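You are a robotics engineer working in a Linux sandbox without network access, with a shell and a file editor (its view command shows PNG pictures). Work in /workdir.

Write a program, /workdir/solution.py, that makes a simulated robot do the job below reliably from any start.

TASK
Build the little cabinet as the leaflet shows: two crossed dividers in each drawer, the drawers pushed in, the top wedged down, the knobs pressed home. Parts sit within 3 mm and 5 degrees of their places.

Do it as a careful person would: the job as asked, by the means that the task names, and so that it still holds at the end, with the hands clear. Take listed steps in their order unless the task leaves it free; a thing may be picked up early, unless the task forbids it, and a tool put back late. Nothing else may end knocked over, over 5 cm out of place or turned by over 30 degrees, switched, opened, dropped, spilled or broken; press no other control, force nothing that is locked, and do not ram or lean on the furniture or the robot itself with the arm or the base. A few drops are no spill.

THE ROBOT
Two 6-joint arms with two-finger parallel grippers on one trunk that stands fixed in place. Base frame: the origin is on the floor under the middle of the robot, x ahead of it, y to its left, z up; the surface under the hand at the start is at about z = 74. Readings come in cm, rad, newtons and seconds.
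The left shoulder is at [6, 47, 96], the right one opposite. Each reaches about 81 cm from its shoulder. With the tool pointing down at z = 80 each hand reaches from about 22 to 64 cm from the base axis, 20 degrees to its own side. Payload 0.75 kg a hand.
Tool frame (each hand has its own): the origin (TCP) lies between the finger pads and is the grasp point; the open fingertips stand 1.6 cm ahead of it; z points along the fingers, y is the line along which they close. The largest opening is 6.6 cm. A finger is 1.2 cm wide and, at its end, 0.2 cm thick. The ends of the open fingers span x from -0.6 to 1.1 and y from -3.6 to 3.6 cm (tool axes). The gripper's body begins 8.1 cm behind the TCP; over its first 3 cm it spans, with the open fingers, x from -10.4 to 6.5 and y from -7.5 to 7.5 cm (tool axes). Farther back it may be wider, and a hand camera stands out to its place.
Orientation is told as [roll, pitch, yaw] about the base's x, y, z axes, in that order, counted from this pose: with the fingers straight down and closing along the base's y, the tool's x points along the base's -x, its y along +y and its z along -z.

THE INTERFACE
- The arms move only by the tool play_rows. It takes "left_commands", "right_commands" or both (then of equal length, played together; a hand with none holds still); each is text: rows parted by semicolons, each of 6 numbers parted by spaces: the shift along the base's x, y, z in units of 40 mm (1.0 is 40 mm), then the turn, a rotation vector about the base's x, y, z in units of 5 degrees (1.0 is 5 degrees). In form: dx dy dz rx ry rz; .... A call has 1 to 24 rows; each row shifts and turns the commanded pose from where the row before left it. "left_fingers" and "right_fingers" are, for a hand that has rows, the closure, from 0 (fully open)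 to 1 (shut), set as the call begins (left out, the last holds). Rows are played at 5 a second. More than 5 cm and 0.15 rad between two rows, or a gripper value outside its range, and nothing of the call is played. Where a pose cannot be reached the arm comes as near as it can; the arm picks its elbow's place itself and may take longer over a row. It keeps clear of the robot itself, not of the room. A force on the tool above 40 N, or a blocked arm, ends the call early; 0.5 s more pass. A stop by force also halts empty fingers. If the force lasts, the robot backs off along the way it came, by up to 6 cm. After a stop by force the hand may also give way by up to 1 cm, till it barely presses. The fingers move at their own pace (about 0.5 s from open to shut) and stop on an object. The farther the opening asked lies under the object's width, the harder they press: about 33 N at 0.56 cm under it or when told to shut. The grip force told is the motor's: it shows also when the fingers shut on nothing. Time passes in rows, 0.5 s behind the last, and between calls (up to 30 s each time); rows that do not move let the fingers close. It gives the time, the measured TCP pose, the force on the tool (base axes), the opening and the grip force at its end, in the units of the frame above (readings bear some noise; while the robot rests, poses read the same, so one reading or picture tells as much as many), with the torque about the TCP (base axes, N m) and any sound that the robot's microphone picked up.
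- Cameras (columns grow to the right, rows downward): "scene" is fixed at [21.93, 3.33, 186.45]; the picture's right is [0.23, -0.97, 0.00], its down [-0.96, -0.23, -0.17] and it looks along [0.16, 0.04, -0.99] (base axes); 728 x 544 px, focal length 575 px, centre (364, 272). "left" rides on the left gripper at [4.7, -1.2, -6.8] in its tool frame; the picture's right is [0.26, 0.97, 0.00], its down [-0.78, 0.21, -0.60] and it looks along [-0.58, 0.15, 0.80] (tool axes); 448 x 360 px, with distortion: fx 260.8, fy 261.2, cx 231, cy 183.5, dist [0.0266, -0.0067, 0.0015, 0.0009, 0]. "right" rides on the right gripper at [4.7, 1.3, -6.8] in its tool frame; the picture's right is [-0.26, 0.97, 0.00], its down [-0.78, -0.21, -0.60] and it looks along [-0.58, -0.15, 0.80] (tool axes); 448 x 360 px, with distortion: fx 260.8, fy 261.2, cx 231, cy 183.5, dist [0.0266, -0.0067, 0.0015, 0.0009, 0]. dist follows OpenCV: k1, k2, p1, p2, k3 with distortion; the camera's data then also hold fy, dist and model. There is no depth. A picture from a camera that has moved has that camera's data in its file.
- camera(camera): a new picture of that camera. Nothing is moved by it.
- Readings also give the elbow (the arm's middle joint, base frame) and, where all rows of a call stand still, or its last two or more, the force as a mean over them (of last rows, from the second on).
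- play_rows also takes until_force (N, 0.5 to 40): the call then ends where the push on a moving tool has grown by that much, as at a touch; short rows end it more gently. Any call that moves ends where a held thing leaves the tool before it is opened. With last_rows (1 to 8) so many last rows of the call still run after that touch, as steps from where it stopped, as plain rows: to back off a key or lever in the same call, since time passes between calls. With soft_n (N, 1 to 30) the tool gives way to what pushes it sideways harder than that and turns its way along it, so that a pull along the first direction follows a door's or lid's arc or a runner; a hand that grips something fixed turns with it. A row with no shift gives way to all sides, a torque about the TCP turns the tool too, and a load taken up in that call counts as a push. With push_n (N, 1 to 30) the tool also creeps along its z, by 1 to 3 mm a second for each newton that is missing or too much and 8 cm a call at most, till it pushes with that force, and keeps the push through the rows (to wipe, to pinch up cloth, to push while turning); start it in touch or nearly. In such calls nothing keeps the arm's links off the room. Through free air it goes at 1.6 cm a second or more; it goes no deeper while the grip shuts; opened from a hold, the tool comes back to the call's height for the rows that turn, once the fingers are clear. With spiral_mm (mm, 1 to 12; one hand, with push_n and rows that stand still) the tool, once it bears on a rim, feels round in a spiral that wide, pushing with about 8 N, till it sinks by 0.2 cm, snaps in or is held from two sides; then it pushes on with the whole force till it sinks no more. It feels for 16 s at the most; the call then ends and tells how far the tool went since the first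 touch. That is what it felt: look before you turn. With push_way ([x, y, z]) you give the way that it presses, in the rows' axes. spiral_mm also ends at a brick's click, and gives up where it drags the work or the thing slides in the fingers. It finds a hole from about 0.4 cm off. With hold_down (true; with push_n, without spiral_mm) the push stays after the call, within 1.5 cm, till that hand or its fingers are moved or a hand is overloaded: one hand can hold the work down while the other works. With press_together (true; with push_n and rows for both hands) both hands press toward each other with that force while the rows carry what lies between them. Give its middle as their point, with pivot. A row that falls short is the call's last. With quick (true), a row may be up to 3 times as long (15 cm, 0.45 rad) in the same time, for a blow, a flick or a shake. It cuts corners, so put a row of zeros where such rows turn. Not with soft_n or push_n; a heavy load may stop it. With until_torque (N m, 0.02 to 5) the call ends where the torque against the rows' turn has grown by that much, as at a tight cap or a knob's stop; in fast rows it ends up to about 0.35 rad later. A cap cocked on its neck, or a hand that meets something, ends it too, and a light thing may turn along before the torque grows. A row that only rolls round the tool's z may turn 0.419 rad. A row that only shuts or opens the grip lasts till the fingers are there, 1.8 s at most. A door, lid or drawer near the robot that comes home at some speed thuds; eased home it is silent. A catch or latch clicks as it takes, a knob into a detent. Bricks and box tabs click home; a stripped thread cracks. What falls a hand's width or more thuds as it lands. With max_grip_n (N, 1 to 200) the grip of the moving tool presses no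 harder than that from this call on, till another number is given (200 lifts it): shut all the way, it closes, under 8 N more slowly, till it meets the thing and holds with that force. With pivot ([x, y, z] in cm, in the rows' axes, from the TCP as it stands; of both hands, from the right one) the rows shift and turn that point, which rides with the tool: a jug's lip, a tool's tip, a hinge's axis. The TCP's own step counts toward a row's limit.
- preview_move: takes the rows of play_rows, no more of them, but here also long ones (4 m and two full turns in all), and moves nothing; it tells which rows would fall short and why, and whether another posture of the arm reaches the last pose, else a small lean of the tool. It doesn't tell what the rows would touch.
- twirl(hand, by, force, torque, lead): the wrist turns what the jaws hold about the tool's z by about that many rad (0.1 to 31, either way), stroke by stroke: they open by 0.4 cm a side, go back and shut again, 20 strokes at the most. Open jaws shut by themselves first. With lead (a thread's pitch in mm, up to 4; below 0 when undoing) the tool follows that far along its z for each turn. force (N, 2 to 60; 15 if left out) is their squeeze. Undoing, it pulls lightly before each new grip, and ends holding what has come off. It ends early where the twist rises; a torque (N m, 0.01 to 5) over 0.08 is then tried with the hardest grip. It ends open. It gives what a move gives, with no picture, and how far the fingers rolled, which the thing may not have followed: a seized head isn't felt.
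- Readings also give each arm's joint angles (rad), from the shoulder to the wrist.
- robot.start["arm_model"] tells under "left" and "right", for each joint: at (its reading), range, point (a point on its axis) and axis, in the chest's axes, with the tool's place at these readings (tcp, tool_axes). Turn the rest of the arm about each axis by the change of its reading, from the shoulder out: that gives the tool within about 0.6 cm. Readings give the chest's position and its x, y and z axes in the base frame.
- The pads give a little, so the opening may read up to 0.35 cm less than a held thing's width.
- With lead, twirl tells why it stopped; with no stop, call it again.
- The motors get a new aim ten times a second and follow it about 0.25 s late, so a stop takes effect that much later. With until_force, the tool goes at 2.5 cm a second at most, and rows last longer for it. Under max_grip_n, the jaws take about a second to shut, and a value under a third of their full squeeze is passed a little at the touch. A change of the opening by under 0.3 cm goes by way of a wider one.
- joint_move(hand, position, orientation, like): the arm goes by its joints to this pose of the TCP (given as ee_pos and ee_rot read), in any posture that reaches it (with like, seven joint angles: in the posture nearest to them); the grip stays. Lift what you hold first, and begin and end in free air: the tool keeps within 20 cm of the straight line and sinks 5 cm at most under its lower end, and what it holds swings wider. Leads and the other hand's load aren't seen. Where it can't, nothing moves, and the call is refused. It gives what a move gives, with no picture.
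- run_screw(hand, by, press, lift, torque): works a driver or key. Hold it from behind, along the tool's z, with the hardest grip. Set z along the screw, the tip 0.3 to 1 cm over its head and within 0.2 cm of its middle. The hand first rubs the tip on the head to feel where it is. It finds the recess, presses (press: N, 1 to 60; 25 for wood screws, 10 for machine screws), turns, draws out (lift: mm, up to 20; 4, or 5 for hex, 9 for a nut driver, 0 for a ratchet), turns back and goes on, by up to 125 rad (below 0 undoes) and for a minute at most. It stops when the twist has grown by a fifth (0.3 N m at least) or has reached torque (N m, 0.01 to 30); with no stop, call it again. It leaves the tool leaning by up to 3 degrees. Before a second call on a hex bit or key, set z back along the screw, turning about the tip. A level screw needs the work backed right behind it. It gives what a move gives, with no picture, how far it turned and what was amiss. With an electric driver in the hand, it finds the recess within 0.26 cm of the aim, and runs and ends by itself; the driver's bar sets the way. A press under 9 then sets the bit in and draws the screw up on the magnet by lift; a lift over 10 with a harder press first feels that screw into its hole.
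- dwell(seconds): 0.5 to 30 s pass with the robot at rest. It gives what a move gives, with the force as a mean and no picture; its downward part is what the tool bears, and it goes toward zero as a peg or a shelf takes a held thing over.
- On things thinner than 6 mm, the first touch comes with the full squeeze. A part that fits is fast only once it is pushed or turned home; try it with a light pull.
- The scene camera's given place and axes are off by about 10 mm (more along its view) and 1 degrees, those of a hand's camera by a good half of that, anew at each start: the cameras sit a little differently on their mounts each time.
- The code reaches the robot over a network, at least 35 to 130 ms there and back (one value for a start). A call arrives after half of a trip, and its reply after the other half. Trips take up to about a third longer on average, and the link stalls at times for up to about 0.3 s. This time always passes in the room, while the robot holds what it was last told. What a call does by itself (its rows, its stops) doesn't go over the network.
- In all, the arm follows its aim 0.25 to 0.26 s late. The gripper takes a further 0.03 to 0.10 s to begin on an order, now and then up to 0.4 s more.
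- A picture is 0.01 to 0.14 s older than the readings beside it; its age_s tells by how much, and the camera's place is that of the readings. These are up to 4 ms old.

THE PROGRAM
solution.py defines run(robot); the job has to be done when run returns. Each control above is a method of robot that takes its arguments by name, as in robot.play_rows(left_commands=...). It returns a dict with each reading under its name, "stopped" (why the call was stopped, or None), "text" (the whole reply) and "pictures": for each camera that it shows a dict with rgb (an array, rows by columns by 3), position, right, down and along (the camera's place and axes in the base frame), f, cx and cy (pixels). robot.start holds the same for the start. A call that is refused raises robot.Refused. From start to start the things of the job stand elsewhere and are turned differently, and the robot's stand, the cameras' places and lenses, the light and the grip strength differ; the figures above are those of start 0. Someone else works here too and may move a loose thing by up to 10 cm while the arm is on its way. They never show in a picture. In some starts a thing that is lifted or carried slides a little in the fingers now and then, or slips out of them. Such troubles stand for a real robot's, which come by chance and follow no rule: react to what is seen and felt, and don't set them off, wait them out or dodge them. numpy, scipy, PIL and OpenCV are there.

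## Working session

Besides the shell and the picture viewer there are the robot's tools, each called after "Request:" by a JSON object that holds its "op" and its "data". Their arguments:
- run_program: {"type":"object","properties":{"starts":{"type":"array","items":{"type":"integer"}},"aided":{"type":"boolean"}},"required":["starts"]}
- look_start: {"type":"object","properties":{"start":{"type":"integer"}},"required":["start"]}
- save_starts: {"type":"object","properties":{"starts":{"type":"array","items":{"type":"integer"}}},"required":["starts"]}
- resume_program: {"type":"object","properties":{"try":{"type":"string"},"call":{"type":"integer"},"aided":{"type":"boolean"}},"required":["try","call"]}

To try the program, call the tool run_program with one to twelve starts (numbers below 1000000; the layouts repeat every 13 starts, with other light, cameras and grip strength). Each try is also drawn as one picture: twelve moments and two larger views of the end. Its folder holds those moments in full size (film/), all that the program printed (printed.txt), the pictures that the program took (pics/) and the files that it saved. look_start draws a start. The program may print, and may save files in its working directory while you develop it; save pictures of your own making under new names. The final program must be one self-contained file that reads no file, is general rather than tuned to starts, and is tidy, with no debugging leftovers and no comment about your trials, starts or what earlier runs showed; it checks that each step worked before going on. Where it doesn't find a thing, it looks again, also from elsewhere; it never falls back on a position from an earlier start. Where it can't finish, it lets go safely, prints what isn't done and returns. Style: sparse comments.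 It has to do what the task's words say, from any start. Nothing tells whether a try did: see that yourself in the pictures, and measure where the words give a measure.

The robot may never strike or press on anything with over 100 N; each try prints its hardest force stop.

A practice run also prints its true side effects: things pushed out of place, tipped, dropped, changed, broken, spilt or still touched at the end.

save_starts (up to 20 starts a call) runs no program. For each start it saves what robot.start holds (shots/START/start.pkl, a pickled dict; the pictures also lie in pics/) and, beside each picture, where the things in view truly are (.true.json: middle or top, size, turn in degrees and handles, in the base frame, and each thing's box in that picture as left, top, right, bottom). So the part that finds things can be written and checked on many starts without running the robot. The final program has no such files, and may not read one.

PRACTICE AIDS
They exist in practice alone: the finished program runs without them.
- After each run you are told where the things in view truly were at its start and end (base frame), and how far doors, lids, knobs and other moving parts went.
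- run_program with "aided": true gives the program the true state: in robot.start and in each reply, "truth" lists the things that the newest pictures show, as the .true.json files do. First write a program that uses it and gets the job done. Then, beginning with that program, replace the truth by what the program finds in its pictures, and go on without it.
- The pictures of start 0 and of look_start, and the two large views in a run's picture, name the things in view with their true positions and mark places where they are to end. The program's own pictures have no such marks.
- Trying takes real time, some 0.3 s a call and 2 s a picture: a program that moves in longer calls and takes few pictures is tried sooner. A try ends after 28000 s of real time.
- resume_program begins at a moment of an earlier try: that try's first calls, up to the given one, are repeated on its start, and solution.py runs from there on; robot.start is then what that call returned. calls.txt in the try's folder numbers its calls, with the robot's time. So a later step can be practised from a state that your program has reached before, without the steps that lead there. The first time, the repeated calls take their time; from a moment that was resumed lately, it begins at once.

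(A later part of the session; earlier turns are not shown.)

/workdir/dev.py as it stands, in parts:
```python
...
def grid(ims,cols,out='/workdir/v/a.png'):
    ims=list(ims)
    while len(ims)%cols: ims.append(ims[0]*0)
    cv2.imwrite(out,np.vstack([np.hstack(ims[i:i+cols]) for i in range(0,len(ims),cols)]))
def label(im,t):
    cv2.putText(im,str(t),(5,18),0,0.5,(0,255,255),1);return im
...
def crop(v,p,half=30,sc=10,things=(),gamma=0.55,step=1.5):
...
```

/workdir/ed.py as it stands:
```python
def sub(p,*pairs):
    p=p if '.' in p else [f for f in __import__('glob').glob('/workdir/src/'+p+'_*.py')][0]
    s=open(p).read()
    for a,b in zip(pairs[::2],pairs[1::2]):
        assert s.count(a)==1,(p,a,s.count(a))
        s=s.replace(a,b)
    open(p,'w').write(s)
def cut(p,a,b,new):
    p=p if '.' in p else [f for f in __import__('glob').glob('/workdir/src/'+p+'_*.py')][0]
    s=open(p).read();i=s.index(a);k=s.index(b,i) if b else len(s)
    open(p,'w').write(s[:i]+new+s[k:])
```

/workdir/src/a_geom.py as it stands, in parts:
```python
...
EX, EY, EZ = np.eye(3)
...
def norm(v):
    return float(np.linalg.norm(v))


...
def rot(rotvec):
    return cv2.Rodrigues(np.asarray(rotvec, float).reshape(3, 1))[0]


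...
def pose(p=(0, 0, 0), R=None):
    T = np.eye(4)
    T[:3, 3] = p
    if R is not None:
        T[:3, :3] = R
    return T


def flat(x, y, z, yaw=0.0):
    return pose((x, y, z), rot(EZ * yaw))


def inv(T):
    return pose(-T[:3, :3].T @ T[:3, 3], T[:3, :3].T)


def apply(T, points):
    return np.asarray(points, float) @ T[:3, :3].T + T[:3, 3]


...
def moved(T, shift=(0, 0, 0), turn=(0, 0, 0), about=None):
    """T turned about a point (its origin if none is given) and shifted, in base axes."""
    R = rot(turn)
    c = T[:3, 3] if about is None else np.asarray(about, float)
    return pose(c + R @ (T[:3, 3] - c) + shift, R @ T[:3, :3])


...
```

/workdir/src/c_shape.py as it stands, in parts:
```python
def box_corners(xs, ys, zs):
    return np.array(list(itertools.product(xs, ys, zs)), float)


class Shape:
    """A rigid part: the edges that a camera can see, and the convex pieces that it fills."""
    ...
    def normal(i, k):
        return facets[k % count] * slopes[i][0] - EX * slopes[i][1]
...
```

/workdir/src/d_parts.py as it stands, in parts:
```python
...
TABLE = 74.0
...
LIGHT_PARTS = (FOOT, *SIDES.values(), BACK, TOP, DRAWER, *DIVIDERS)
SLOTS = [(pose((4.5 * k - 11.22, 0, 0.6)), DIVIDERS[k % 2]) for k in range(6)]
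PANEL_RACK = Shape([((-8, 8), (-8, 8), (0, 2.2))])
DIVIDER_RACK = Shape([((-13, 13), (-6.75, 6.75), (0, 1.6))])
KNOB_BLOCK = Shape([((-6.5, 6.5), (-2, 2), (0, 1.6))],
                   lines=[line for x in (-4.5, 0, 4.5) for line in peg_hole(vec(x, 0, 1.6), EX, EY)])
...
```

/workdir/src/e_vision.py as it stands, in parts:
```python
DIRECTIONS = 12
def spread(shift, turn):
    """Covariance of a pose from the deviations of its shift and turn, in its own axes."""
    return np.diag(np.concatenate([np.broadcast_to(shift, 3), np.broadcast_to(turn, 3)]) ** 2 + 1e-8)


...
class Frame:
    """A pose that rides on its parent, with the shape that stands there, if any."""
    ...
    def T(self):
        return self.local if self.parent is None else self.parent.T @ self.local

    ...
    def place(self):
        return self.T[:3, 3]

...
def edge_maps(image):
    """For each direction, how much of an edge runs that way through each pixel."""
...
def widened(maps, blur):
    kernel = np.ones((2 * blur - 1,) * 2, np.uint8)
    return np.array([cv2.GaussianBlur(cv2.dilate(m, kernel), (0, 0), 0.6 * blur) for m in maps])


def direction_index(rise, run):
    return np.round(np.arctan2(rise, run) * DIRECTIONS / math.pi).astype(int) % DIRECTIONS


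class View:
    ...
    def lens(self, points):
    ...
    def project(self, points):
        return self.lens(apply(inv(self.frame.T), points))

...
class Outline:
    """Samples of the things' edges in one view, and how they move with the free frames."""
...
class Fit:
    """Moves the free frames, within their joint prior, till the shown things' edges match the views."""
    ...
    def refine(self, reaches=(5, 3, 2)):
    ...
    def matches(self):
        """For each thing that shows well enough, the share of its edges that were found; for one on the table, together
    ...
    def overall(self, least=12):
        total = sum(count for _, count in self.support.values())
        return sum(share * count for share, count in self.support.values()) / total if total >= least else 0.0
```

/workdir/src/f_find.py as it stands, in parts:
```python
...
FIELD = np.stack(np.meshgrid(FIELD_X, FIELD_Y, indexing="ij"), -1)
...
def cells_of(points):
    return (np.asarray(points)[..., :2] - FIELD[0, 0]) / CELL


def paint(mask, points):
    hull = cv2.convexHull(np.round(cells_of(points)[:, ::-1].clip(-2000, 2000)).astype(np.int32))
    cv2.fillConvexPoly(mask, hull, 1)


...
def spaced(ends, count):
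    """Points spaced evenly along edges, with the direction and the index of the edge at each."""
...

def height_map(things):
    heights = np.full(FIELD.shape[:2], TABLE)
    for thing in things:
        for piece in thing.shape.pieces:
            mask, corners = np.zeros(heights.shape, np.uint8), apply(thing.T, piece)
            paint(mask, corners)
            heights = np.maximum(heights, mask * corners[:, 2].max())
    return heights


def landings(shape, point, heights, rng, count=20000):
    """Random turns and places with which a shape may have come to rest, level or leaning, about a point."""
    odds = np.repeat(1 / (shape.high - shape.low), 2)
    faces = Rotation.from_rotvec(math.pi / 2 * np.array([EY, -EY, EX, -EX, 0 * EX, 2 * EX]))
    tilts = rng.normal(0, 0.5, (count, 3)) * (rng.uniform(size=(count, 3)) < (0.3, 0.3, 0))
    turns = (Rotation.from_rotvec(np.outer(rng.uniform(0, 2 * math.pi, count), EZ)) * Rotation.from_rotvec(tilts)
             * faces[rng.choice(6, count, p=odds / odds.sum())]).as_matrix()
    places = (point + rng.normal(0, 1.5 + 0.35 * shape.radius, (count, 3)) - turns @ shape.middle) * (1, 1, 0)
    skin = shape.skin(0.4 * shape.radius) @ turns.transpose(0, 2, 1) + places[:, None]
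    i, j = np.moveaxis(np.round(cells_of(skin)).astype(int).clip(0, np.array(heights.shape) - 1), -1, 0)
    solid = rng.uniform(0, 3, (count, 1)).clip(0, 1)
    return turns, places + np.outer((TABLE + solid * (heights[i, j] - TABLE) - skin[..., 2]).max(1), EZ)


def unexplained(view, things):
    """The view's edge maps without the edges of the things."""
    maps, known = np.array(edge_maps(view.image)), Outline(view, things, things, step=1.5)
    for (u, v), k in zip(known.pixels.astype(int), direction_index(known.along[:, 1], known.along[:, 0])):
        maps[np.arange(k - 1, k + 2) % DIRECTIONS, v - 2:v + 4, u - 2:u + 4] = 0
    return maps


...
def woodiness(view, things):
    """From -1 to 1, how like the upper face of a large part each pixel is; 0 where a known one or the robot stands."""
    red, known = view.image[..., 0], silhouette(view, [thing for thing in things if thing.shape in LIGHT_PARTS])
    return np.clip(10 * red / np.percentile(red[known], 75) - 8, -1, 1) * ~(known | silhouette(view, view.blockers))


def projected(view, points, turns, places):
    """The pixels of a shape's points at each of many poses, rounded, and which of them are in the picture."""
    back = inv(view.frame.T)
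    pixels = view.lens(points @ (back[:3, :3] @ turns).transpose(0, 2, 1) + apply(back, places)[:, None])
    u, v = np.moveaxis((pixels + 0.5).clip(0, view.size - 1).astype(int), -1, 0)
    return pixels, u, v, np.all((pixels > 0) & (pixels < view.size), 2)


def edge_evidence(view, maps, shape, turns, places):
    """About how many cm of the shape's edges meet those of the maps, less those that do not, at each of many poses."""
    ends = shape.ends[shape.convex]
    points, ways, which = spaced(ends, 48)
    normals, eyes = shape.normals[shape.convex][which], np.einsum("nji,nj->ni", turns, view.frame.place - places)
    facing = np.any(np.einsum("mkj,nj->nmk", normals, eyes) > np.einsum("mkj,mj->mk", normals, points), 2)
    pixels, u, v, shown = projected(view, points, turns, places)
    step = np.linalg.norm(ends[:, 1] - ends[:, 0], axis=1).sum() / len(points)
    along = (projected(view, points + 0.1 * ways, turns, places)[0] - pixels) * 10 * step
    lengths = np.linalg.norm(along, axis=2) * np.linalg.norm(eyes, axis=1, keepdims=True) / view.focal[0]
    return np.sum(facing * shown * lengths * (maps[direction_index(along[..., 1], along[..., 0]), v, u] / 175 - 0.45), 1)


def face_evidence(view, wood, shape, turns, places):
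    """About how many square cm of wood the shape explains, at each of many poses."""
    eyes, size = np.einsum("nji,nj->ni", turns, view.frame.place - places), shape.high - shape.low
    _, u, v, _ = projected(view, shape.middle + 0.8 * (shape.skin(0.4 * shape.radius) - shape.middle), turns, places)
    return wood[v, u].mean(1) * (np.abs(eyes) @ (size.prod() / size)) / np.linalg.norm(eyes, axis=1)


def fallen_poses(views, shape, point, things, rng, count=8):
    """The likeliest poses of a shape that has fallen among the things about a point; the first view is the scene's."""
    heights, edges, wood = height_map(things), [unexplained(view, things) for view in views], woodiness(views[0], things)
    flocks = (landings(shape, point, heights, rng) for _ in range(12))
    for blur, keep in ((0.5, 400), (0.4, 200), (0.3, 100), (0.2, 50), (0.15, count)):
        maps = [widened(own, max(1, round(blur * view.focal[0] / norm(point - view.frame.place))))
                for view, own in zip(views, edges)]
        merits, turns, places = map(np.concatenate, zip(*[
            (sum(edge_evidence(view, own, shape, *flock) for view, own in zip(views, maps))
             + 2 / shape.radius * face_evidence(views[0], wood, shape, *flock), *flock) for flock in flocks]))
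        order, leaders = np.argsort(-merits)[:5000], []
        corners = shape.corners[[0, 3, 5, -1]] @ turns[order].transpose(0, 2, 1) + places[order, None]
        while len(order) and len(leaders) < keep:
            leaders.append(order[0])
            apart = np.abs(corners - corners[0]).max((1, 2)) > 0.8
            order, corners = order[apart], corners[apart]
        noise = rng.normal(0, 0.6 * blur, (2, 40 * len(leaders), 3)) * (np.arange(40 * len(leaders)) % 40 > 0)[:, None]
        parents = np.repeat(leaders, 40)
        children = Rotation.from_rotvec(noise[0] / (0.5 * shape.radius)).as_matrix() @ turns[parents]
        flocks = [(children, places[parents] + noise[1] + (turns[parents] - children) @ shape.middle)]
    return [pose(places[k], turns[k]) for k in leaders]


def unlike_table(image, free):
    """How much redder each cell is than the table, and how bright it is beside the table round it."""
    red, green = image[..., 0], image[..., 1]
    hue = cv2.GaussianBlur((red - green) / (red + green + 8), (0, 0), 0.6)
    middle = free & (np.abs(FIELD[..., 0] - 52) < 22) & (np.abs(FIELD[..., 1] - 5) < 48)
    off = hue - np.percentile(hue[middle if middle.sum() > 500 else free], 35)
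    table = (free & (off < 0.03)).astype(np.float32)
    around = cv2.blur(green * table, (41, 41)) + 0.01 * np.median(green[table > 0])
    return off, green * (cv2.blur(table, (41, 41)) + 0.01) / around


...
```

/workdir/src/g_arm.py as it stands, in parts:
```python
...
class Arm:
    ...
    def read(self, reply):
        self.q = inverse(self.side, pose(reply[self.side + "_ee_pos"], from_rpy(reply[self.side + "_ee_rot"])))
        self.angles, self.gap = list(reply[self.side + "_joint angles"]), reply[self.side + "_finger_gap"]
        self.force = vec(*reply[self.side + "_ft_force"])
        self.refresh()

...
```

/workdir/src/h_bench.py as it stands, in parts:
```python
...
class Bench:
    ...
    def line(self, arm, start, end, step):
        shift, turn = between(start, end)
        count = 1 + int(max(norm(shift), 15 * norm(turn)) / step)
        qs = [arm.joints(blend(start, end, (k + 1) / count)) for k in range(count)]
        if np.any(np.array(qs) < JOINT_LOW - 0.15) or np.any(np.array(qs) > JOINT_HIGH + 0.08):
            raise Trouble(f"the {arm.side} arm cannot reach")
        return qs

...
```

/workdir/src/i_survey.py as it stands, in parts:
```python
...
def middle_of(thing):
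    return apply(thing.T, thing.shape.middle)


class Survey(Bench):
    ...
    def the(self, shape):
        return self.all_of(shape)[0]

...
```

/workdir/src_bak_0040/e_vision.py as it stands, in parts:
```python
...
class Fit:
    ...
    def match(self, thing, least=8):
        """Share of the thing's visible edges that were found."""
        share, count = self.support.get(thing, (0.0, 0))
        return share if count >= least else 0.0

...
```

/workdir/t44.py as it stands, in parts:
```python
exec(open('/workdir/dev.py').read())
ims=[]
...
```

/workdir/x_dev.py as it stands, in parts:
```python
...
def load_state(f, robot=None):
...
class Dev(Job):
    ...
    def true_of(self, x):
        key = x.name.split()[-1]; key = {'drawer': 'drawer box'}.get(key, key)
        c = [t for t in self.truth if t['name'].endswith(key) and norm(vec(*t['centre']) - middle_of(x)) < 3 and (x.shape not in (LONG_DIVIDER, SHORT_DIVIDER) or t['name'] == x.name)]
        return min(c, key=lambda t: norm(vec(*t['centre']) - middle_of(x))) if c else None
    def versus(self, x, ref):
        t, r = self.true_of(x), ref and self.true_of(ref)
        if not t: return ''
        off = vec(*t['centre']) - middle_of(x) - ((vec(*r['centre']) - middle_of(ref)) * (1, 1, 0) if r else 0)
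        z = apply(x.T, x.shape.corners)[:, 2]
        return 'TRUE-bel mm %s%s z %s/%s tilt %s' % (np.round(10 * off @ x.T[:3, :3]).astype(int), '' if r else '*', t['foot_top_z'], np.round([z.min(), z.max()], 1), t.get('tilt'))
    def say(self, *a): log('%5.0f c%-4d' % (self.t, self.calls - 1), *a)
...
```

View /workdir/v/a.png

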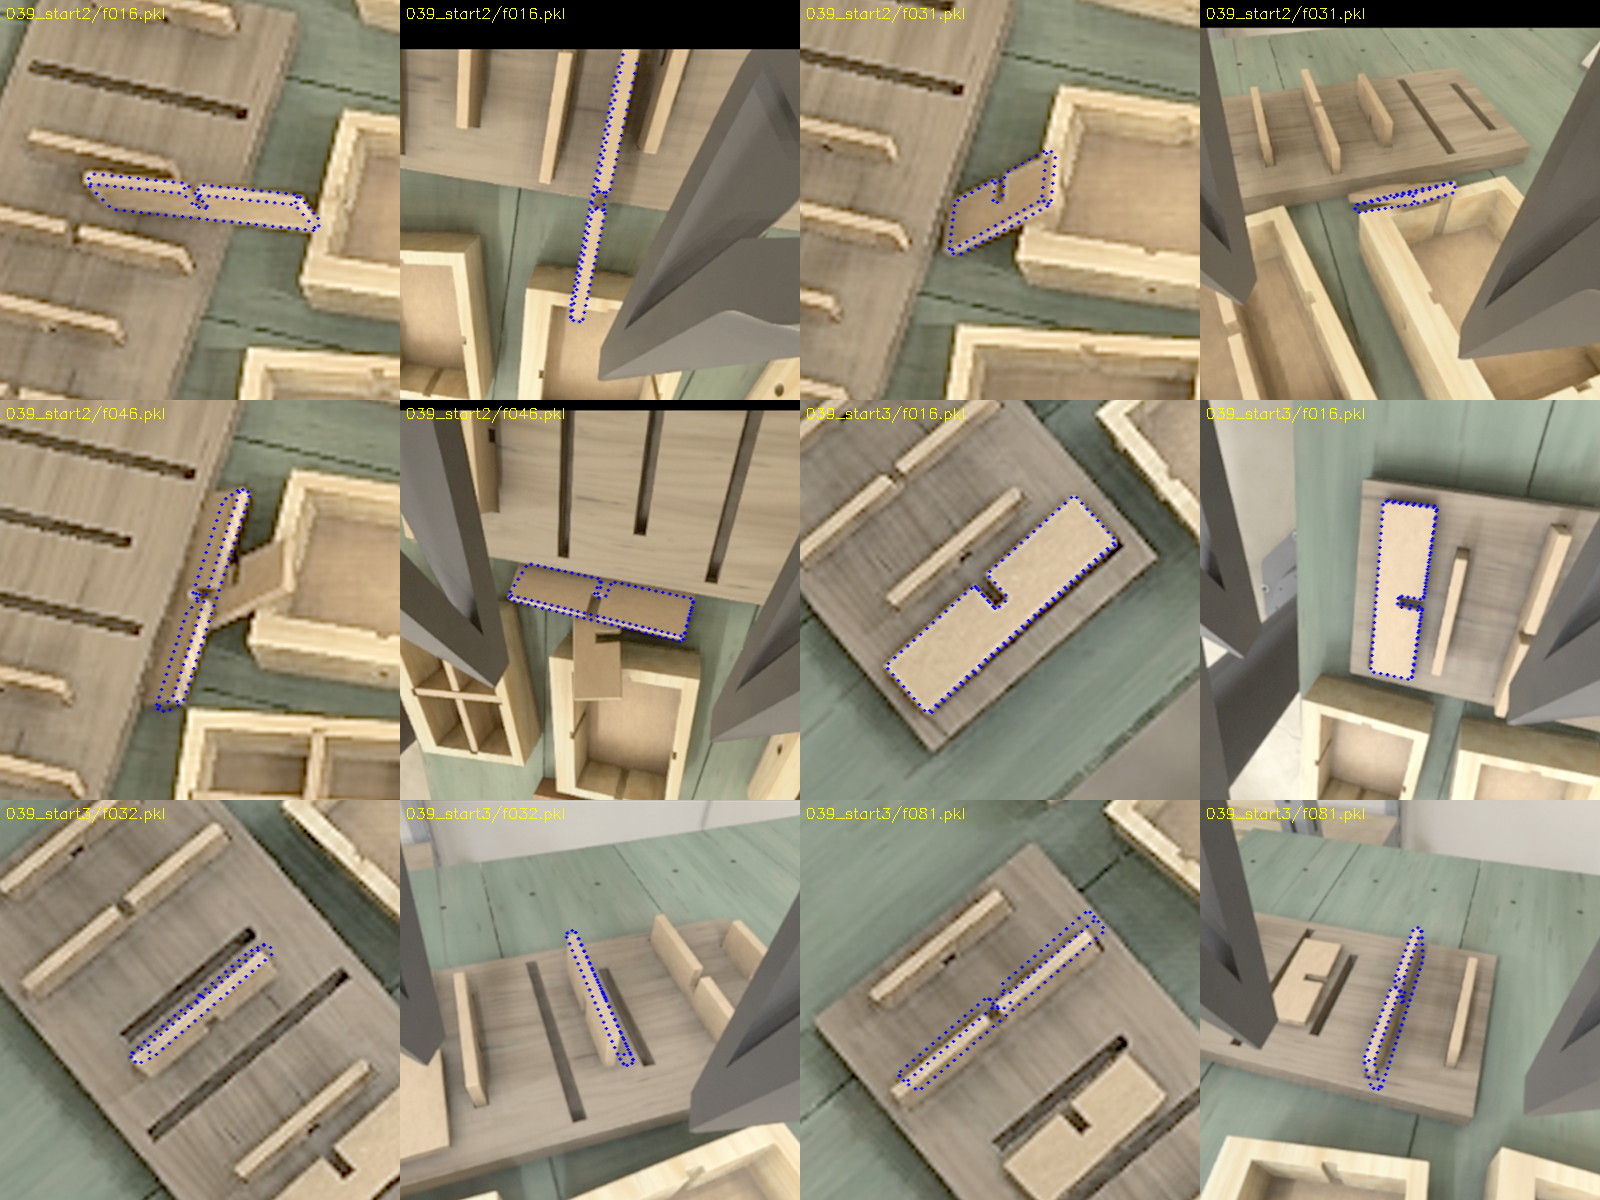

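```bash
cd /workdir; cat > e.py <<'E'
from ed import *
sub('d',"KNOB_BLOCK = ","""SLOTTED = {DIVIDER_RACK: Shape([((-13, 13), (-6.75, 6.75), (0, 1.6))], [
    ((slot[0, 3] - 0.38, slot[0, 3] + 0.38), (shape.low[1] - 0.15, shape.high[1] + 0.15), (0.6, 2)) for slot, shape in SLOTS])}
KNOB_BLOCK = """)
cut('f','def height_map(','def unexplained(','''def height_map(things):
    heights = np.full(FIELD.shape[:2], TABLE)
    for thing in things:
        for piece in thing.shape.pieces:
            mask, corners = np.zeros(heights.shape, np.uint8), apply(thing.T, piece)
            paint(mask, corners)
            heights = np.maximum(heights, mask * corners[:, 2].max())
    return cv2.erode(heights, np.ones((3, 3)))


def hovering(heights, shape, turns, places):
    """How far the shape is above what lies under it, at each of many poses."""
    skin = shape.skin(0.25 * shape.radius) @ turns.transpose(0, 2, 1) + places[:, None]
    i, j = np.moveaxis(np.round(cells_of(skin)).astype(int).clip(0, np.array(heights.shape) - 1), -1, 0)
    return (skin[..., 2] - heights[i, j]).min(1)


def landings(shape, point, heights, rng, count=15000):
    """Random turns and places with which a shape may have come to rest, level or leaning, about a point."""
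    odds = np.repeat((shape.high - shape.low) ** -0.5, 2)
    faces = Rotation.from_rotvec(math.pi / 2 * np.array([EY, -EY, EX, -EX, 0 * EX, 2 * EX]))
    tilts = rng.normal(0, 0.5, (count, 3)) * (rng.uniform(size=(count, 3)) < (0.3, 0.3, 0))
    turns = (Rotation.from_rotvec(np.outer(rng.uniform(0, 2 * math.pi, count), EZ)) * Rotation.from_rotvec(tilts)
             * faces[rng.choice(6, count, p=odds / odds.sum())]).as_matrix()
    places = point + rng.normal(0, 1.5 + 0.35 * shape.radius, (count, 3)) - turns @ shape.middle
    return turns, places - np.outer(hovering(heights, shape, turns, places), EZ)


''')
cut('f','def edge_evidence(','def face_evidence(','''def edge_evidence(view, maps, shape, turns, places):
    """About how many cm of the shape's edges meet those of the maps, less those that do not, at each of many poses."""
    ends = shape.ends[shape.convex]
    points, ways, which = spaced(ends, 48)
    normals, eyes = shape.normals[shape.convex][which], np.einsum("nji,nj->ni", turns, view.frame.place - places)
    scale = np.linalg.norm(eyes - shape.middle, axis=1, keepdims=True)
    facing = (np.einsum("mkj,nj->nmk", normals, eyes) - np.einsum("mkj,mj->mk", normals, points)) / scale[..., None]
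    pixels, u, v, shown = projected(view, points, turns, places)
    along = projected(view, points + 0.1 * ways, turns, places)[0] - pixels
    lengths = np.linalg.norm(along, axis=2) * scale / view.focal[0] * np.linalg.norm(np.diff(ends, axis=1), axis=2).sum() / 4.8
    # The two edges of a face that is seen edge-on are one line in the picture.
    weights = shown * (facing.max(2) > 0) * np.clip(0.3 + 4 * facing.max(2), 0, 1) * np.clip(0.5 + 3 * np.abs(facing).min(2), 0, 1)
    return np.sum(weights * lengths * (maps[direction_index(along[..., 1], along[..., 0]), v, u] / 175 - 0.45), 1)


''')
cut('f','def fallen_poses(','def unlike_table','''def fallen_poses(views, shape, point, things, rng, count=8):
    """The likeliest poses of a shape that has fallen among the things about a point; the first view is the scene's."""
    things = [Frame(thing.T, None, SLOTTED.get(thing.shape, thing.shape)) for thing in things]
    heights, edges, wood = height_map(things), [unexplained(view, things) for view in views], woodiness(views[0], things)

    def merit(*flock):
        return (sum(edge_evidence(view, own, shape, *flock) for view, own in zip(views, maps))
                + 2 / shape.radius * face_evidence(views[0], wood, shape, *flock)
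                - shape.radius * np.abs(hovering(heights, shape, *flock)).clip(0.15, 1.5))
    flocks = (landings(shape, point, heights, rng) for _ in range(12))
    for blur, keep in ((0.5, 400), (0.4, 300), (0.3, 200), (0.25, 100), (0.2, 100), (0.15, 50), (0.1, 50), (0.1, count)):
        maps = [widened(own, max(1, round(blur * view.focal[0] / norm(point - view.frame.place))))
                for view, own in zip(views, edges)]
        merits, turns, places = map(np.concatenate, zip(*[(merit(*flock), *flock) for flock in flocks]))
        order, leaders = np.argsort(-merits)[:5000], []
        corners = box_corners(*zip(shape.low, shape.high)) @ turns[order].transpose(0, 2, 1) + places[order, None]
        while len(order) and len(leaders) < keep:
            leaders.append(order[0])
            apart = np.abs(corners - corners[0]).max((1, 2)) > 0.3 + 2 * blur
            order, corners = order[apart], corners[apart]
        parents = np.repeat(leaders, 40)
        spin, shift = rng.normal(0, 0.8 * blur, (2, len(parents), 3)) * (rng.uniform(size=(2, len(parents), 3)) < 0.5)
        children = Rotation.from_rotvec(spin / (0.4 * shape.radius)).as_matrix() @ turns[parents]
        flocks = [(turns[leaders], places[leaders]),
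                  (children, places[parents] + shift + (turns[parents] - children) @ shape.middle)]
    global DBG; DBG = merits[leaders]
    return [pose(places[k], turns[k]) for k in leaders]


''')
E
python3 e.py; cat > t45.py <<'E'
exec(open('/workdir/dev.py').read())
ims=[]
for f in sys.argv[1:]:
    n=int(f[-7:-4]);j=load_state(f.replace('/f%03d'%n,'/k%03d'%(n+2)));th,point=j.dbg
    known=[o for o in j.things if o.root is not th];views=j.views
    t0=time.time();P=fallen_poses(views,th.shape,point,known,j.rng);res=[];print(f,'%.1fs'%(time.time()-t0))
    tr=j.true_of(th); print('  true',tr and (tr['centre'],tr['foot_top_z'],tr.get('tilt'),tr['yaw']))
    for m,th.local in zip(DBG,P):
        a=middle_of(th),th.T[2,:3].copy()
        fit=Fit(views,[th],j.things,[th],spread(0.2,0.06),4).refine((4,3,2))
        res.append((fit.score,fit.overall(),th.local))
        if len(res)<5: print('  %.1f'%m,a[0].round(1),a[1].round(2),'-> %.1f %.2f'%(fit.score,fit.overall()),middle_of(th).round(1),th.T[2,:3].round(2))
    b=max(res,key=lambda r:r[0]);th.local=b[2];print('  best %.1f'%b[0],middle_of(th).round(1),th.T[2,:3].round(2))
    for v in j.views[:2]:
        h=50 if v.size[0]>500 else 150
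        im=crop(v,middle_of(th),h,200/h,[th],step=2 if h==50 else 5)
        ims.append(label(im[::-1,::-1].copy() if h==50 else im,f[5:]))
grid(ims,4)
E
python3 t45.py runs/039_start2/f*.pkl runs/039_start3/f*.pkl
```

```text
runs/039_start2/f016.pkl 13.7s
  true ([42.3, 38.0, 78.1], [75.6, 80.6], 10, -88.0)
  33.4 [42.2 38.2 76.9] [-0.19  0.08 -0.98] -> 51.4 0.58 [42.2 38.2 76.9] [-0.1   0.09 -0.99]
  32.1 [42.2 38.7 77. ] [-0.18  0.05  0.98] -> 45.0 0.56 [42.2 38.7 77. ] [-0.09  0.05  0.99]
  31.7 [42.1 38.6 77.6] [ 0.16  0.01 -0.99] -> 67.9 0.65 [42.1 38.6 77.6] [ 0.08  0.02 -1.  ]
  31.7 [42.2 38.6 77.2] [ 0.18  0.06 -0.98] -> 64.8 0.64 [42.2 38.6 77.3] [ 0.08  0.05 -1.  ]
  best 81.6 [42.  37.7 78.1] [ 0.   -0.16 -0.99]
runs/039_start2/f031.pkl 13.9s
  true ([42.4, 33.8, 76.7], [74.0, 79.4], 82, -69.0)
  6.9 [40.5 33.1 77.5] [ 0.54  0.81 -0.22] -> 8.1 0.36 [40.4 33.1 77.5] [ 0.53  0.82 -0.23]
  6.3 [40.7 32.6 77.5] [-0.58 -0.76 -0.3 ] -> 15.6 0.43 [40.6 32.7 77.4] [-0.57 -0.76 -0.31]
  5.2 [40.7 32.8 77.5] [-0.54 -0.81 -0.23] -> 12.9 0.42 [40.7 32.7 77.4] [-0.5  -0.83 -0.25]
  4.4 [40.5 32.6 77.6] [ 0.57  0.77 -0.28] -> 16.3 0.43 [40.5 32.6 77.5] [ 0.56  0.77 -0.3 ]
  best 26.6 [42.5 33.5 76.5] [ 0.85 -0.49  0.2 ]
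runs/039_start2/f046.pkl 14.2s
  true ([42.0, 36.0, 75.6], [74.0, 77.2], 50, 0.0)
  13.2 [42.2 35.1 75.5] [-0.12  0.08 -0.99] -> 24.3 0.41 [42.1 35.1 75.5] [-0.12  0.08 -0.99]
  13.1 [41.1 34.6 77. ] [ 0.11 -0.28 -0.95] -> 15.8 0.36 [41.  34.6 77.1] [ 0.12 -0.28 -0.95]
  11.7 [41.7 35.5 75.5] [ 0.38 -0.05 -0.92] -> 48.7 0.55 [41.7 35.7 75.5] [ 0.47 -0.02 -0.88]
  11.4 [41.3 34.7 77.2] [ 0.11 -0.34 -0.93] -> 13.8 0.35 [41.2 34.6 77.3] [ 0.1  -0.35 -0.93]
  best 48.7 [41.7 35.7 75.5] [ 0.47 -0.02 -0.88]
runs/039_start3/f016.pkl 13.4s
  true ([31.9, 39.1, 75.9], [75.6, 76.2], 90, -89.0)
  45.3 [32.2 38.6 75.5] [-0.92 -0.    0.39] -> 54.6 0.70 [32.3 38.6 75.4] [-0.93 -0.01  0.36]
  43.9 [32.2 38.4 75.5] [0.94 0.   0.35] -> 54.1 0.70 [32.3 38.6 75.4] [0.94 0.02 0.34]
  43.5 [32.2 38.8 76.2] [ 0.92 -0.07  0.39] -> 78.7 0.66 [32.1 38.7 76.2] [ 0.95 -0.04  0.32]
  43.3 [32.3 38.6 75.8] [ 0.9  -0.02  0.44] -> 39.0 0.53 [32.2 38.7 75.8] [ 0.91 -0.04  0.42]
  best 78.7 [32.1 38.7 76.2] [ 0.95 -0.04  0.32]
runs/039_start3/f032.pkl 15.1s
  true ([41.9, 39.3, 77.1], [75.6, 78.6], 0, -90.0)
  24.5 [42.3 38.9 76.9] [-0.06 -0.02  1.  ] -> 79.1 0.90 [42.2 39.  77. ] [-0.01  0.    1.  ]
  22.4 [42.1 39.  77. ] [-0.03  0.   -1.  ] -> 76.2 0.83 [42.2 38.9 77.1] [-0.01 -0.01 -1.  ]
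  21.4 [42.  38.5 77.7] [-0.07 -0.07  1.  ] -> 71.3 0.80 [42.  38.6 77.8] [-0.03 -0.02  1.  ]
  21.1 [42.4 39.3 76.5] [-0.05 -0.04  1.  ] -> 50.7 0.82 [42.4 39.4 76.6] [-0.03 -0.03  1.  ]
  best 84.8 [42.2 38.9 77.2] [ 0.01 -0.01  1.  ]
runs/039_start3/f081.pkl 12.5s
  true ([48.6, 39.1, 76.1], [74.6, 77.6], 0, -90.0)
  15.7 [41.  39.7 81.4] [-0.24  0.95 -0.2 ] -> 1.8 0.27 [41.  39.6 81.3] [-0.23  0.95 -0.2 ]
  14.6 [40.4 40.5 81.4] [-0.3   0.93 -0.23] -> -4.8 0.19 [40.4 40.6 81.4] [-0.3   0.93 -0.23]
  13.2 [40.9 39.8 81.2] [-0.14  0.98 -0.16] -> 0.3 0.26 [40.9 39.7 81.2] [-0.17  0.97 -0.17]
  13.1 [40.5 40.3 81.4] [-0.27  0.95 -0.18] -> -1.4 0.23 [40.6 40.3 81.4] [-0.3   0.94 -0.19]
  best 1.8 [41.  39.6 81.3] [-0.23  0.95 -0.2 ]
```

```bash
cd /workdir; cat > e.py <<'E'
from ed import *
cut('f','def height_map(','def unlike_table','''def height_map(things):
    heights = np.full(FIELD.shape[:2], TABLE)
    for thing in things:
        for piece in thing.shape.pieces:
            mask, corners = np.zeros(heights.shape, np.uint8), apply(thing.T, piece)
            paint(mask, corners)
            heights = np.maximum(heights, mask * corners[:, 2].max())
    return cv2.erode(heights, np.ones((3, 3)))


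def unexplained(view, things):
    """The view's edge maps without the edges of the things."""
    maps, known = np.array(edge_maps(view.image)), Outline(view, things, things, step=1.5)
    for (u, v), k in zip(known.pixels.astype(int), direction_index(known.along[:, 1], known.along[:, 0])):
        own = np.arange(k - 1, k + 2) % DIRECTIONS, slice(v - 2, v + 4), slice(u - 2, u + 4)
        maps[own] = np.minimum(maps[own], 60)
    return maps


def silhouette(view, things):
    mask = np.zeros(view.image.shape[:2], np.uint8)
    for thing in things:
        for piece in thing.shape.pieces:
            cv2.fillConvexPoly(mask, cv2.convexHull(view.project(apply(thing.T, piece)).clip(-2000, 2000).astype(np.int32)), 1)
    return mask > 0


def woodiness(view, things):
    """Up to 1, how like the upper face of a large part each pixel is; 0 where a known one or the robot stands."""
    red, known = view.image[..., 0], silhouette(view, [thing for thing in things if thing.shape in LIGHT_PARTS])
    return np.clip(10 * red / np.percentile(red[known], 75) - 8, -0.5, 1) * ~(known | silhouette(view, view.blockers))


def projected(view, points, turns, places):
    """The pixels of a shape's points at each of many poses, also rounded, and which of them are in the picture."""
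    back = inv(view.frame.T)
    pixels = view.lens(points @ (back[:3, :3] @ turns).transpose(0, 2, 1) + apply(back, places)[:, None])
    u, v = np.moveaxis((pixels + 0.5).clip(0, view.size - 1).astype(int), -1, 0)
    return pixels, u, v, np.all((pixels > 0) & (pixels < view.size), 2)


class Fall:
    """Finds how a shape has come to rest among the things about a point, from a scene view and further ones.
    Many poses at once are given as turns and places; their merit counts in cm of matching edges."""

    def __init__(self, views, shape, point, things, rng):
        self.views, self.shape, self.point, self.rng = views, shape, point, rng
        self.things = [Frame(thing.T, None, SLOTTED.get(thing.shape, thing.shape)) for thing in things]
        self.heights, self.wood = height_map(self.things), woodiness(views[0], self.things)
        self.edges = [unexplained(view, self.things) for view in views]
        self.scales = [view.focal[0] / norm(point - view.frame.place) for view in views]

    def hovering(self, turns, places):
        skin = self.shape.skin(0.25 * self.shape.radius) @ turns.transpose(0, 2, 1) + places[:, None]
        i, j = np.moveaxis(np.round(cells_of(skin)).astype(int).clip(0, np.array(self.heights.shape) - 1), -1, 0)
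        return (skin[..., 2] - self.heights[i, j]).min(1)

    def landings(self, count=15000):
        shape, rng = self.shape, self.rng
        odds = np.repeat((shape.high - shape.low) ** -0.5, 2)
        faces = Rotation.from_rotvec(math.pi / 2 * np.array([EY, -EY, EX, -EX, 0 * EX, 2 * EX]))
        tilts = rng.normal(0, 0.5, (count, 3)) * (rng.uniform(size=(count, 3)) < (0.4, 0.4, 0))
        turns = (Rotation.from_rotvec(np.outer(rng.uniform(0, 2 * math.pi, count), EZ)) * Rotation.from_rotvec(tilts)
                 * faces[rng.choice(6, count, p=odds / odds.sum())]).as_matrix()
        places = self.point + rng.normal(0, 1.5 + 0.35 * shape.radius, (count, 3)) - turns @ shape.middle
        return turns, places - np.outer(self.hovering(turns, places), EZ)

    def body_merit(self, turns, places):
        """For covering wood in the scene view, and for resting on something."""
        view, shape = self.views[0], self.shape
        eyes, size = np.einsum("nji,nj->ni", turns, view.frame.place - places), shape.high - shape.low
        _, u, v, _ = projected(view, shape.middle + 0.8 * (shape.skin(0.4 * shape.radius) - shape.middle), turns, places)
        area = np.abs(eyes) @ (size.prod() / size) / np.linalg.norm(eyes, axis=1)
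        return (2 * area * self.wood[v, u].mean(1) / shape.radius
                - shape.radius * np.abs(self.hovering(turns, places)).clip(0.2, 1.5))

    def edge_merit(self, view, maps, turns, places):
        shape, ends = self.shape, self.shape.ends[self.shape.convex]
        points, ways, which = spaced(ends, 48)
        normals, eyes = shape.normals[shape.convex][which], np.einsum("nji,nj->ni", turns, view.frame.place - places)
        facing = np.einsum("mkj,nj->nmk", normals, eyes) > np.einsum("mkj,mj->mk", normals, points)
        pixels, u, v, shown = projected(view, points, turns, places)
        along = projected(view, points + 0.1 * ways, turns, places)[0] - pixels
        lengths = np.linalg.norm(along, axis=2) * np.linalg.norm(np.diff(ends, axis=1), axis=2).sum() / 4.8
        hits = maps[direction_index(along[..., 1], along[..., 0]), v, u] / 175 - 0.45
        return np.sum(shown * (facing[..., 0] != facing[..., 1]) * lengths * hits, 1)

    def guesses(self):
        """Poses, drawn at random and bred, at which the shape's outline roughly matches."""
        shape, flocks = self.shape, (self.landings() for _ in range(12))
        for blur, keep in ((0.5, 500), (0.4, 400), (0.3, 300), (0.2, 200)):
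            maps = [widened(own, max(1, round(blur * scale))) for own, scale in zip(self.edges, self.scales)]
            merits, turns, places = map(np.concatenate, zip(*[(self.body_merit(*flock) + sum(
                self.edge_merit(view, own, *flock) / scale for view, own, scale in zip(self.views, maps, self.scales)), *flock)
                for flock in flocks]))
            order, leaders = np.argsort(-merits)[:8000], []
            corners = box_corners(*zip(shape.low, shape.high)) @ turns[order].transpose(0, 2, 1) + places[order, None]
            while len(order) and len(leaders) < keep:
                leaders.append(order[0])
                apart = np.abs(corners - corners[0]).max((1, 2)) > 1.2
                order, corners = order[apart], corners[apart]
            parents = np.repeat(leaders, 40)
            spin, shift = self.rng.normal(0, blur, (2, len(parents), 3)) * (self.rng.uniform(size=(2, len(parents), 3)) < 0.5)
            children = Rotation.from_rotvec(spin / (0.4 * shape.radius)).as_matrix() @ turns[parents]
            flocks = [(turns[leaders], places[leaders]),
                      (children, places[parents] + shift + (turns[parents] - children) @ shape.middle)]
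        return [pose(places[k], turns[k]) for k in leaders]

    def polished(self, T):
        """The merit of the best match near a pose, with each edge in the pictures counted once, and that match."""
        thing = Frame(T, None, self.shape)
        fit = Fit(self.views, [thing], self.things + [thing], [thing], spread(0.4, 0.15), 5).refine((5, 3, 2))
        merit = self.body_merit(thing.T[None, :3, :3], thing.place[None])[0]
        for view, maps, scale in zip(self.views, self.edges, self.scales):
            outline = Outline(view, [thing], fit.things, step=2)
            u, v = np.round(outline.pixels).astype(int).T[:, None] + np.mgrid[-1:2, -1:2].reshape(2, 9, 1)
            cells = np.unique(np.ravel_multi_index((direction_index(*outline.along.T[::-1]), v, u), maps.shape))
            merit += np.sum(maps.flat[cells] / 175 - 0.35) / (3 * scale)
        return merit, fit.overall(), thing.T

    def best(self):
        """The likeliest pose, and the share of its edges that match."""
        results = [self.polished(T) for T in self.guesses()]
        for count in (12, 6, 3):
            results.sort(key=lambda result: -result[0])
            results += [self.polished(moved(T, self.rng.normal(0, 0.25, 3), self.rng.normal(0, 0.12, 3), apply(T, self.shape.middle))
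                                      @ pose(self.shape.middle) @ pose(R=rot(math.pi * flip)) @ pose(-self.shape.middle))
                        for _, _, T in results[:count] for flip in (EX, EY, EZ, 0 * EZ, 0 * EZ)]
        global DBG; DBG = sorted(results, key=lambda result: -result[0])
        return max(results, key=lambda result: result[0])[:0:-1]


''')
E
python3 e.py; cat > t45.py <<'E'
exec(open('/workdir/dev.py').read())
ims=[]
for f in sys.argv[1:]:
    n=int(f[-7:-4]);j=load_state(f.replace('/f%03d'%n,'/k%03d'%(n+2)));th,point=j.dbg
    known=[o for o in j.things if o.root is not th];views=j.views
    tr=j.true_of(th)
    t0=time.time();T,m=Fall(views,th.shape,point,known,j.rng).best();print(f,'%.1fs'%(time.time()-t0),'  true',tr and (tr['centre'],tr['foot_top_z'],tr.get('tilt'),tr['yaw']))
    seen=[]
    for a,b,th.local in DBG:
        if len(seen)<3 and all(np.abs(apply(th.T,th.shape.corners)-s).max()>0.6 for s in seen):
            seen.append(apply(th.T,th.shape.corners));z=seen[-1][:,2];print('  %.1f %.2f'%(a,b),middle_of(th).round(1),'z %.1f %.1f'%(z.min(),z.max()),th.T[2,:3].round(2))
    th.local=T
    for v in j.views[:2]:
        h=(50 if v.size[0]>500 else 150)*(1 if th.shape.radius<7 else 1.5)
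        im=crop(v,middle_of(th),h,200/h,[th],step=2 if h<100 else 5)
        ims.append(label(im[::-1,::-1].copy() if h<100 else im,f[5:]))
grid(ims,4)
E
python3 t45.py runs/039_start2/f*.pkl runs/039_start3/f*.pkl
```

```text
runs/039_start2/f016.pkl 20.5s   true ([42.3, 38.0, 78.1], [75.6, 80.6], 10, -88.0)
  62.9 0.69 [42.  38.  78.3] z 76.1 80.6 [-0.    0.13  0.99]
  62.5 0.73 [42.  38.1 78.1] z 75.5 80.7 [0.   0.19 0.98]
  62.5 0.73 [42.  38.1 78.1] z 75.7 80.6 [-0.   -0.17  0.99]
runs/039_start2/f031.pkl 16.7s   true ([42.4, 33.8, 76.7], [74.0, 79.4], 82, -69.0)
  12.0 0.84 [42.1 33.8 76.7] z 74.0 79.5 [ 0.79 -0.6   0.14]
  11.5 0.84 [42.2 33.8 76.8] z 74.0 79.5 [-0.79  0.6   0.14]
  9.4 0.52 [41.9 33.6 77.2] z 73.9 80.5 [-0.65  0.73  0.23]
runs/039_start2/f046.pkl 15.8s   true ([42.0, 36.0, 75.6], [74.0, 77.2], 50, 0.0)
  26.7 0.66 [41.7 35.7 75.6] z 73.6 77.5 [-0.63  0.1   0.77]
  26.5 0.87 [41.7 35.8 75.4] z 73.7 77.2 [ 0.63 -0.07  0.77]
  25.5 0.86 [41.7 35.8 75.4] z 73.7 77.2 [ 0.64  0.07 -0.76]
runs/039_start3/f016.pkl 15.1s   true ([31.9, 39.1, 75.9], [75.6, 76.2], 90, -89.0)
  53.5 0.76 [32.1 38.6 75.9] z 75.4 76.4 [0.99 0.   0.12]
  52.4 0.67 [32.1 38.7 76.1] z 75.2 76.9 [-0.96  0.02  0.28]
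  52.0 0.63 [32.1 38.7 76.1] z 75.1 77.1 [ 0.94 -0.03  0.33]
runs/039_start3/f032.pkl 14.4s   true ([41.9, 39.3, 77.1], [75.6, 78.6], 0, -90.0)
  30.8 0.92 [42.2 38.9 77.2] z 75.6 78.7 [-0.01  0.01  1.  ]
  30.1 0.90 [42.2 38.9 77.2] z 75.7 78.7 [0.02 0.   1.  ]
  29.3 0.83 [42.2 38.9 77.1] z 75.6 78.7 [-0.01 -0.01 -1.  ]
runs/039_start3/f081.pkl 14.6s   true ([48.6, 39.1, 76.1], [74.6, 77.6], 0, -90.0)
  11.4 0.73 [49.3 38.  77.1] z 75.5 78.8 [ 0.1  -0.02 -1.  ]
  10.6 0.73 [49.3 37.7 77.1] z 75.3 78.9 [ 0.1  -0.04  0.99]
  10.6 0.72 [49.3 37.7 77. ] z 75.3 78.8 [-0.09  0.05  0.99]
```

View /workdir/v/a.png

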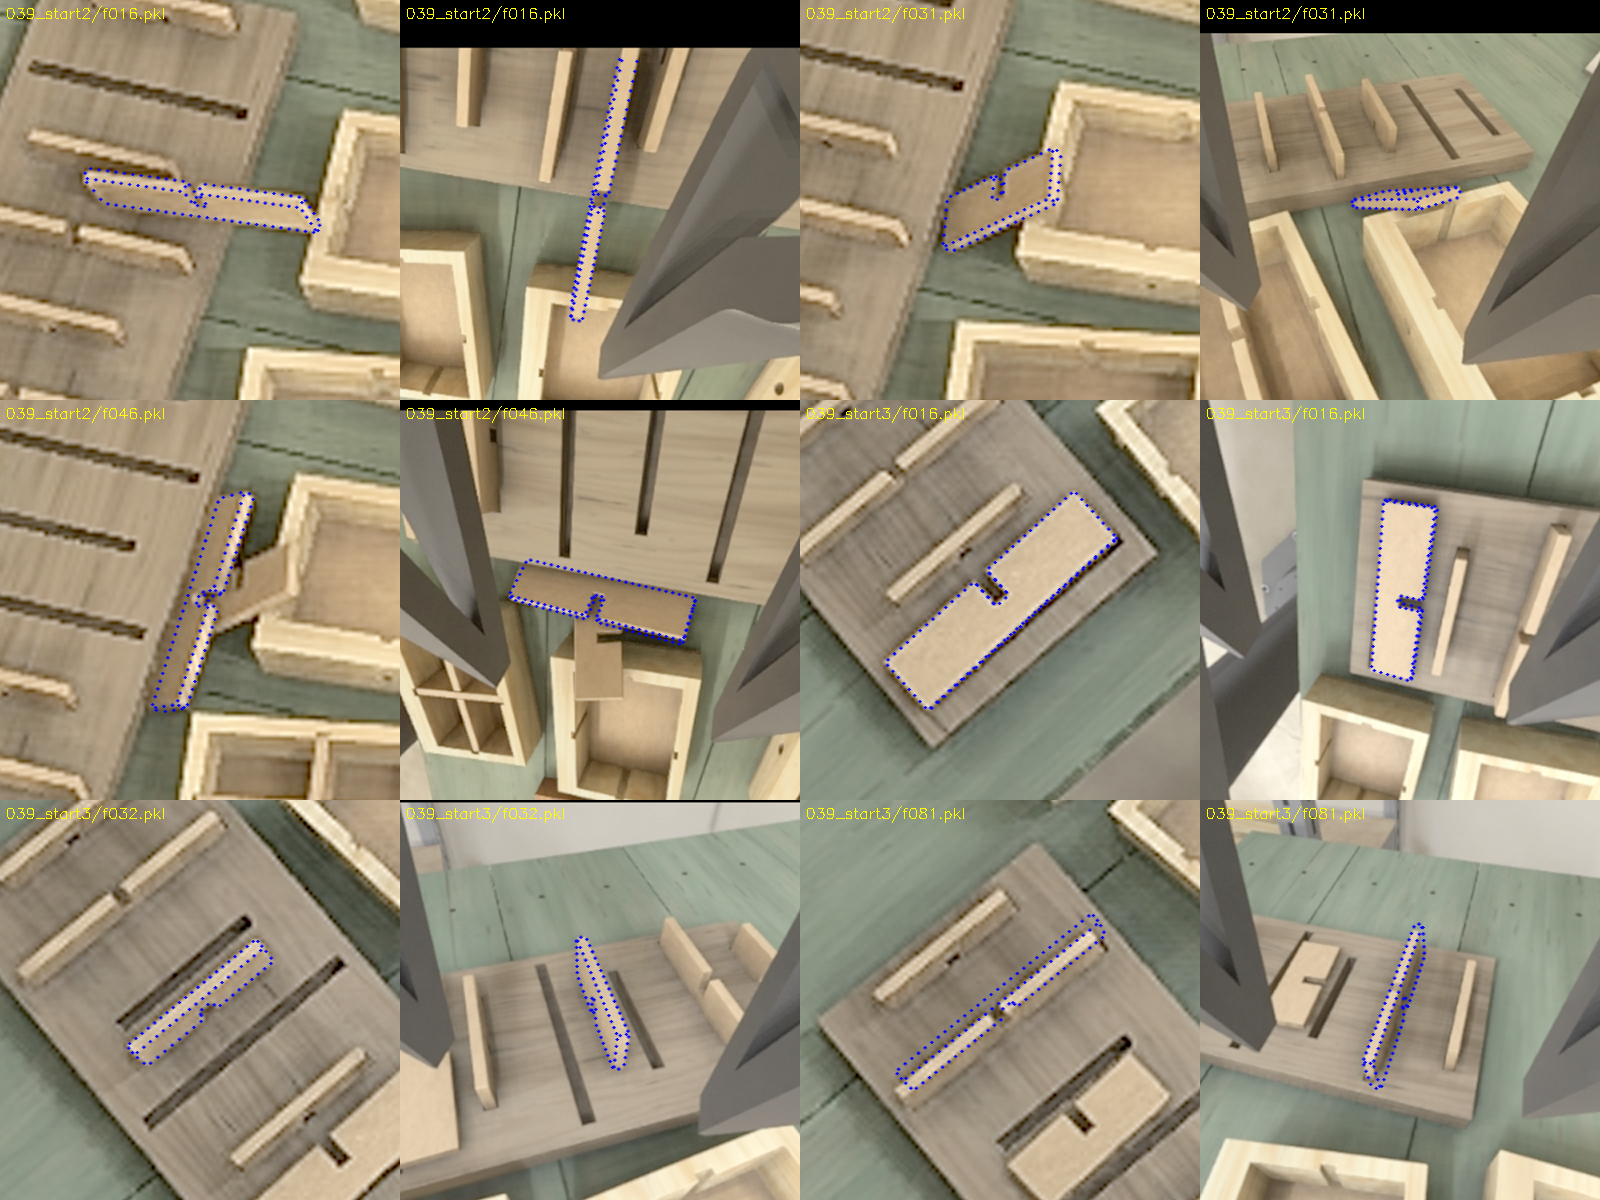

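```bash
cd /workdir; cat > t46.py <<'E'
exec(open('/workdir/dev.py').read())
j=load_state(sorted(glob.glob('runs/036_start1/cp_*div0l.pkl'))[0])
R=j.the(PANEL_RACK)
for f in sorted(glob.glob('runs/036_start1/k0[6-9]*.pkl')):
    k=load_state(f)
    if k.views[0].size[0]>500 and not any(t.parent and t.parent.shape is PANEL_RACK for t in k.things): break
v=k.views[0];R=k.the(PANEL_RACK)
g=np.stack(np.meshgrid(np.arange(-9,9,0.025),np.arange(-9,9,0.025),indexing='xy'),-1)
px=v.project(apply(R.T,np.dstack([g,np.full(g.shape[:2],2.2)]).reshape(-1,3))).reshape(g.shape).astype(np.float32)
im=cv2.remap(v.rgb[:,:,::-1].copy(),px[...,0],px[...,1],cv2.INTER_CUBIC)
for a in range(-8,9): 
    p=int((a+9)*40);cv2.line(im,(p,0),(p,12),(0,0,255));cv2.line(im,(0,p),(12,p),(0,0,255));cv2.putText(im,str(a),(p-6,25),0,0.35,(0,0,255));cv2.putText(im,str(a),(14,p+4),0,0.35,(0,0,255))
cv2.imwrite('v/a.png',im)
E
python3 t46.py; cat src/g_arm.py | sed -n 1,60p
```

```text
MOUNTS = {"left": pose((4.75, -1.25, -6.845), rot((-0.5442, -0.4183, 1.2642))),
          "right": pose((4.75, 1.25, -6.845), rot((-0.4491, -0.5826, 1.7588)))}
OPEN = 6.6
FINGER_TIP = vec(0.35, 0, 1.47)
# How far a joint stays off its command: per N m of the arm's weight, per N m of a push, and by its friction (rad).
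SAG, GIVE = vec(2.85, 2.85, 2.85, 8.2, 6.7, 12) / 1000, vec(12, 4.5, 5, 24, 12, 40) / 1000
FRICTION, FRICTION_BY_LOAD = vec(5.5, 3.8, 7.2, 2.4, 1.5, 6) / 1000, vec(0, 1.2, 0, 1.9, 1.7, 0) / 1000
# Doubt about the joints' zeros, the shoulder's pose and the fingers' pose on the wrist.
ARM_DOUBT = np.diag(np.repeat([0.012, 0.04, 0.6, 0.006, 0.2, 0.008], 3) ** 2)
ARM_DRIFT = np.diag(np.repeat([0, 0.0004, 0.01, 0, 0.01, 0.0004], 3) ** 2)
READING_DOUBT = spread(0.02, 0.001)


class Arm:
    """Where an arm truly is, from its readings and the errors found in them so far."""

    def __init__(self, side):
        self.side = side
        self.zero, self.base, self.tip = np.zeros(6), np.eye(4), np.eye(4)
        self.tool = Frame(np.eye(4), None, PALM)
        self.camera = Frame(MOUNTS[side], self.tool)
        self.fingers = [Frame(np.eye(4), self.tool, FINGERS[sign]) for sign in (1, -1)]
        self.limbs = [Frame(np.eye(4), None, LIMB), Frame(np.eye(4), None, LIMB)]
        self.body = [self.tool] + self.fingers + self.limbs
        self.q, self.angles, self.gap, self.force, self.trail = np.zeros(6), None, OPEN, np.zeros(3), []
        self.aim, self.bias, self.adrift = np.eye(4), np.zeros(6), False
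        self.held, self.plan, self.home, self.load = None, None, None, 0.0

    def read(self, reply):
        self.q = inverse(self.side, pose(reply[self.side + "_ee_pos"], from_rpy(reply[self.side + "_ee_rot"])))
        self.angles, self.gap = list(reply[self.side + "_joint angles"]), reply[self.side + "_finger_gap"]
        self.force = vec(*reply[self.side + "_ft_force"])
        self.refresh()

    def read_picture(self, picture):
        self.q = inverse(self.side, given_pose(picture) @ inv(MOUNTS[self.side]))
        self.refresh()

    def refresh(self):
        T, points, axes = forward(self.side, self.q + self.zero)
        self.tool.local = self.base @ T @ self.tip
        for finger, sign in zip(self.fingers, (1, -1)):
            finger.local = pose((0, sign * self.gap / 2, 0))
        for limb, start, end in zip(self.limbs, points[1:3], points[2:4]):
            along = unit(end - start)
            limb.local = self.base @ pose(start, np.column_stack([np.cross(axes[1], along), axes[1], along]))

    def pose_at(self, q):
        return self.base @ forward(self.side, q + self.zero)[0] @ self.tip

    def read_tip(self):
        return apply(forward(self.side, self.q)[0], FINGER_TIP)

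    def joints(self, T):
        return inverse(self.side, inv(self.base) @ T @ inv(self.tip)) - self.zero

    def solve(self, T):
        """Joint readings that bring the tool to a pose; None if it is out of reach."""
        q = self.joints(T)
        return q if np.all(q > JOINT_LOW) and np.all(q < JOINT_HIGH) else None
```

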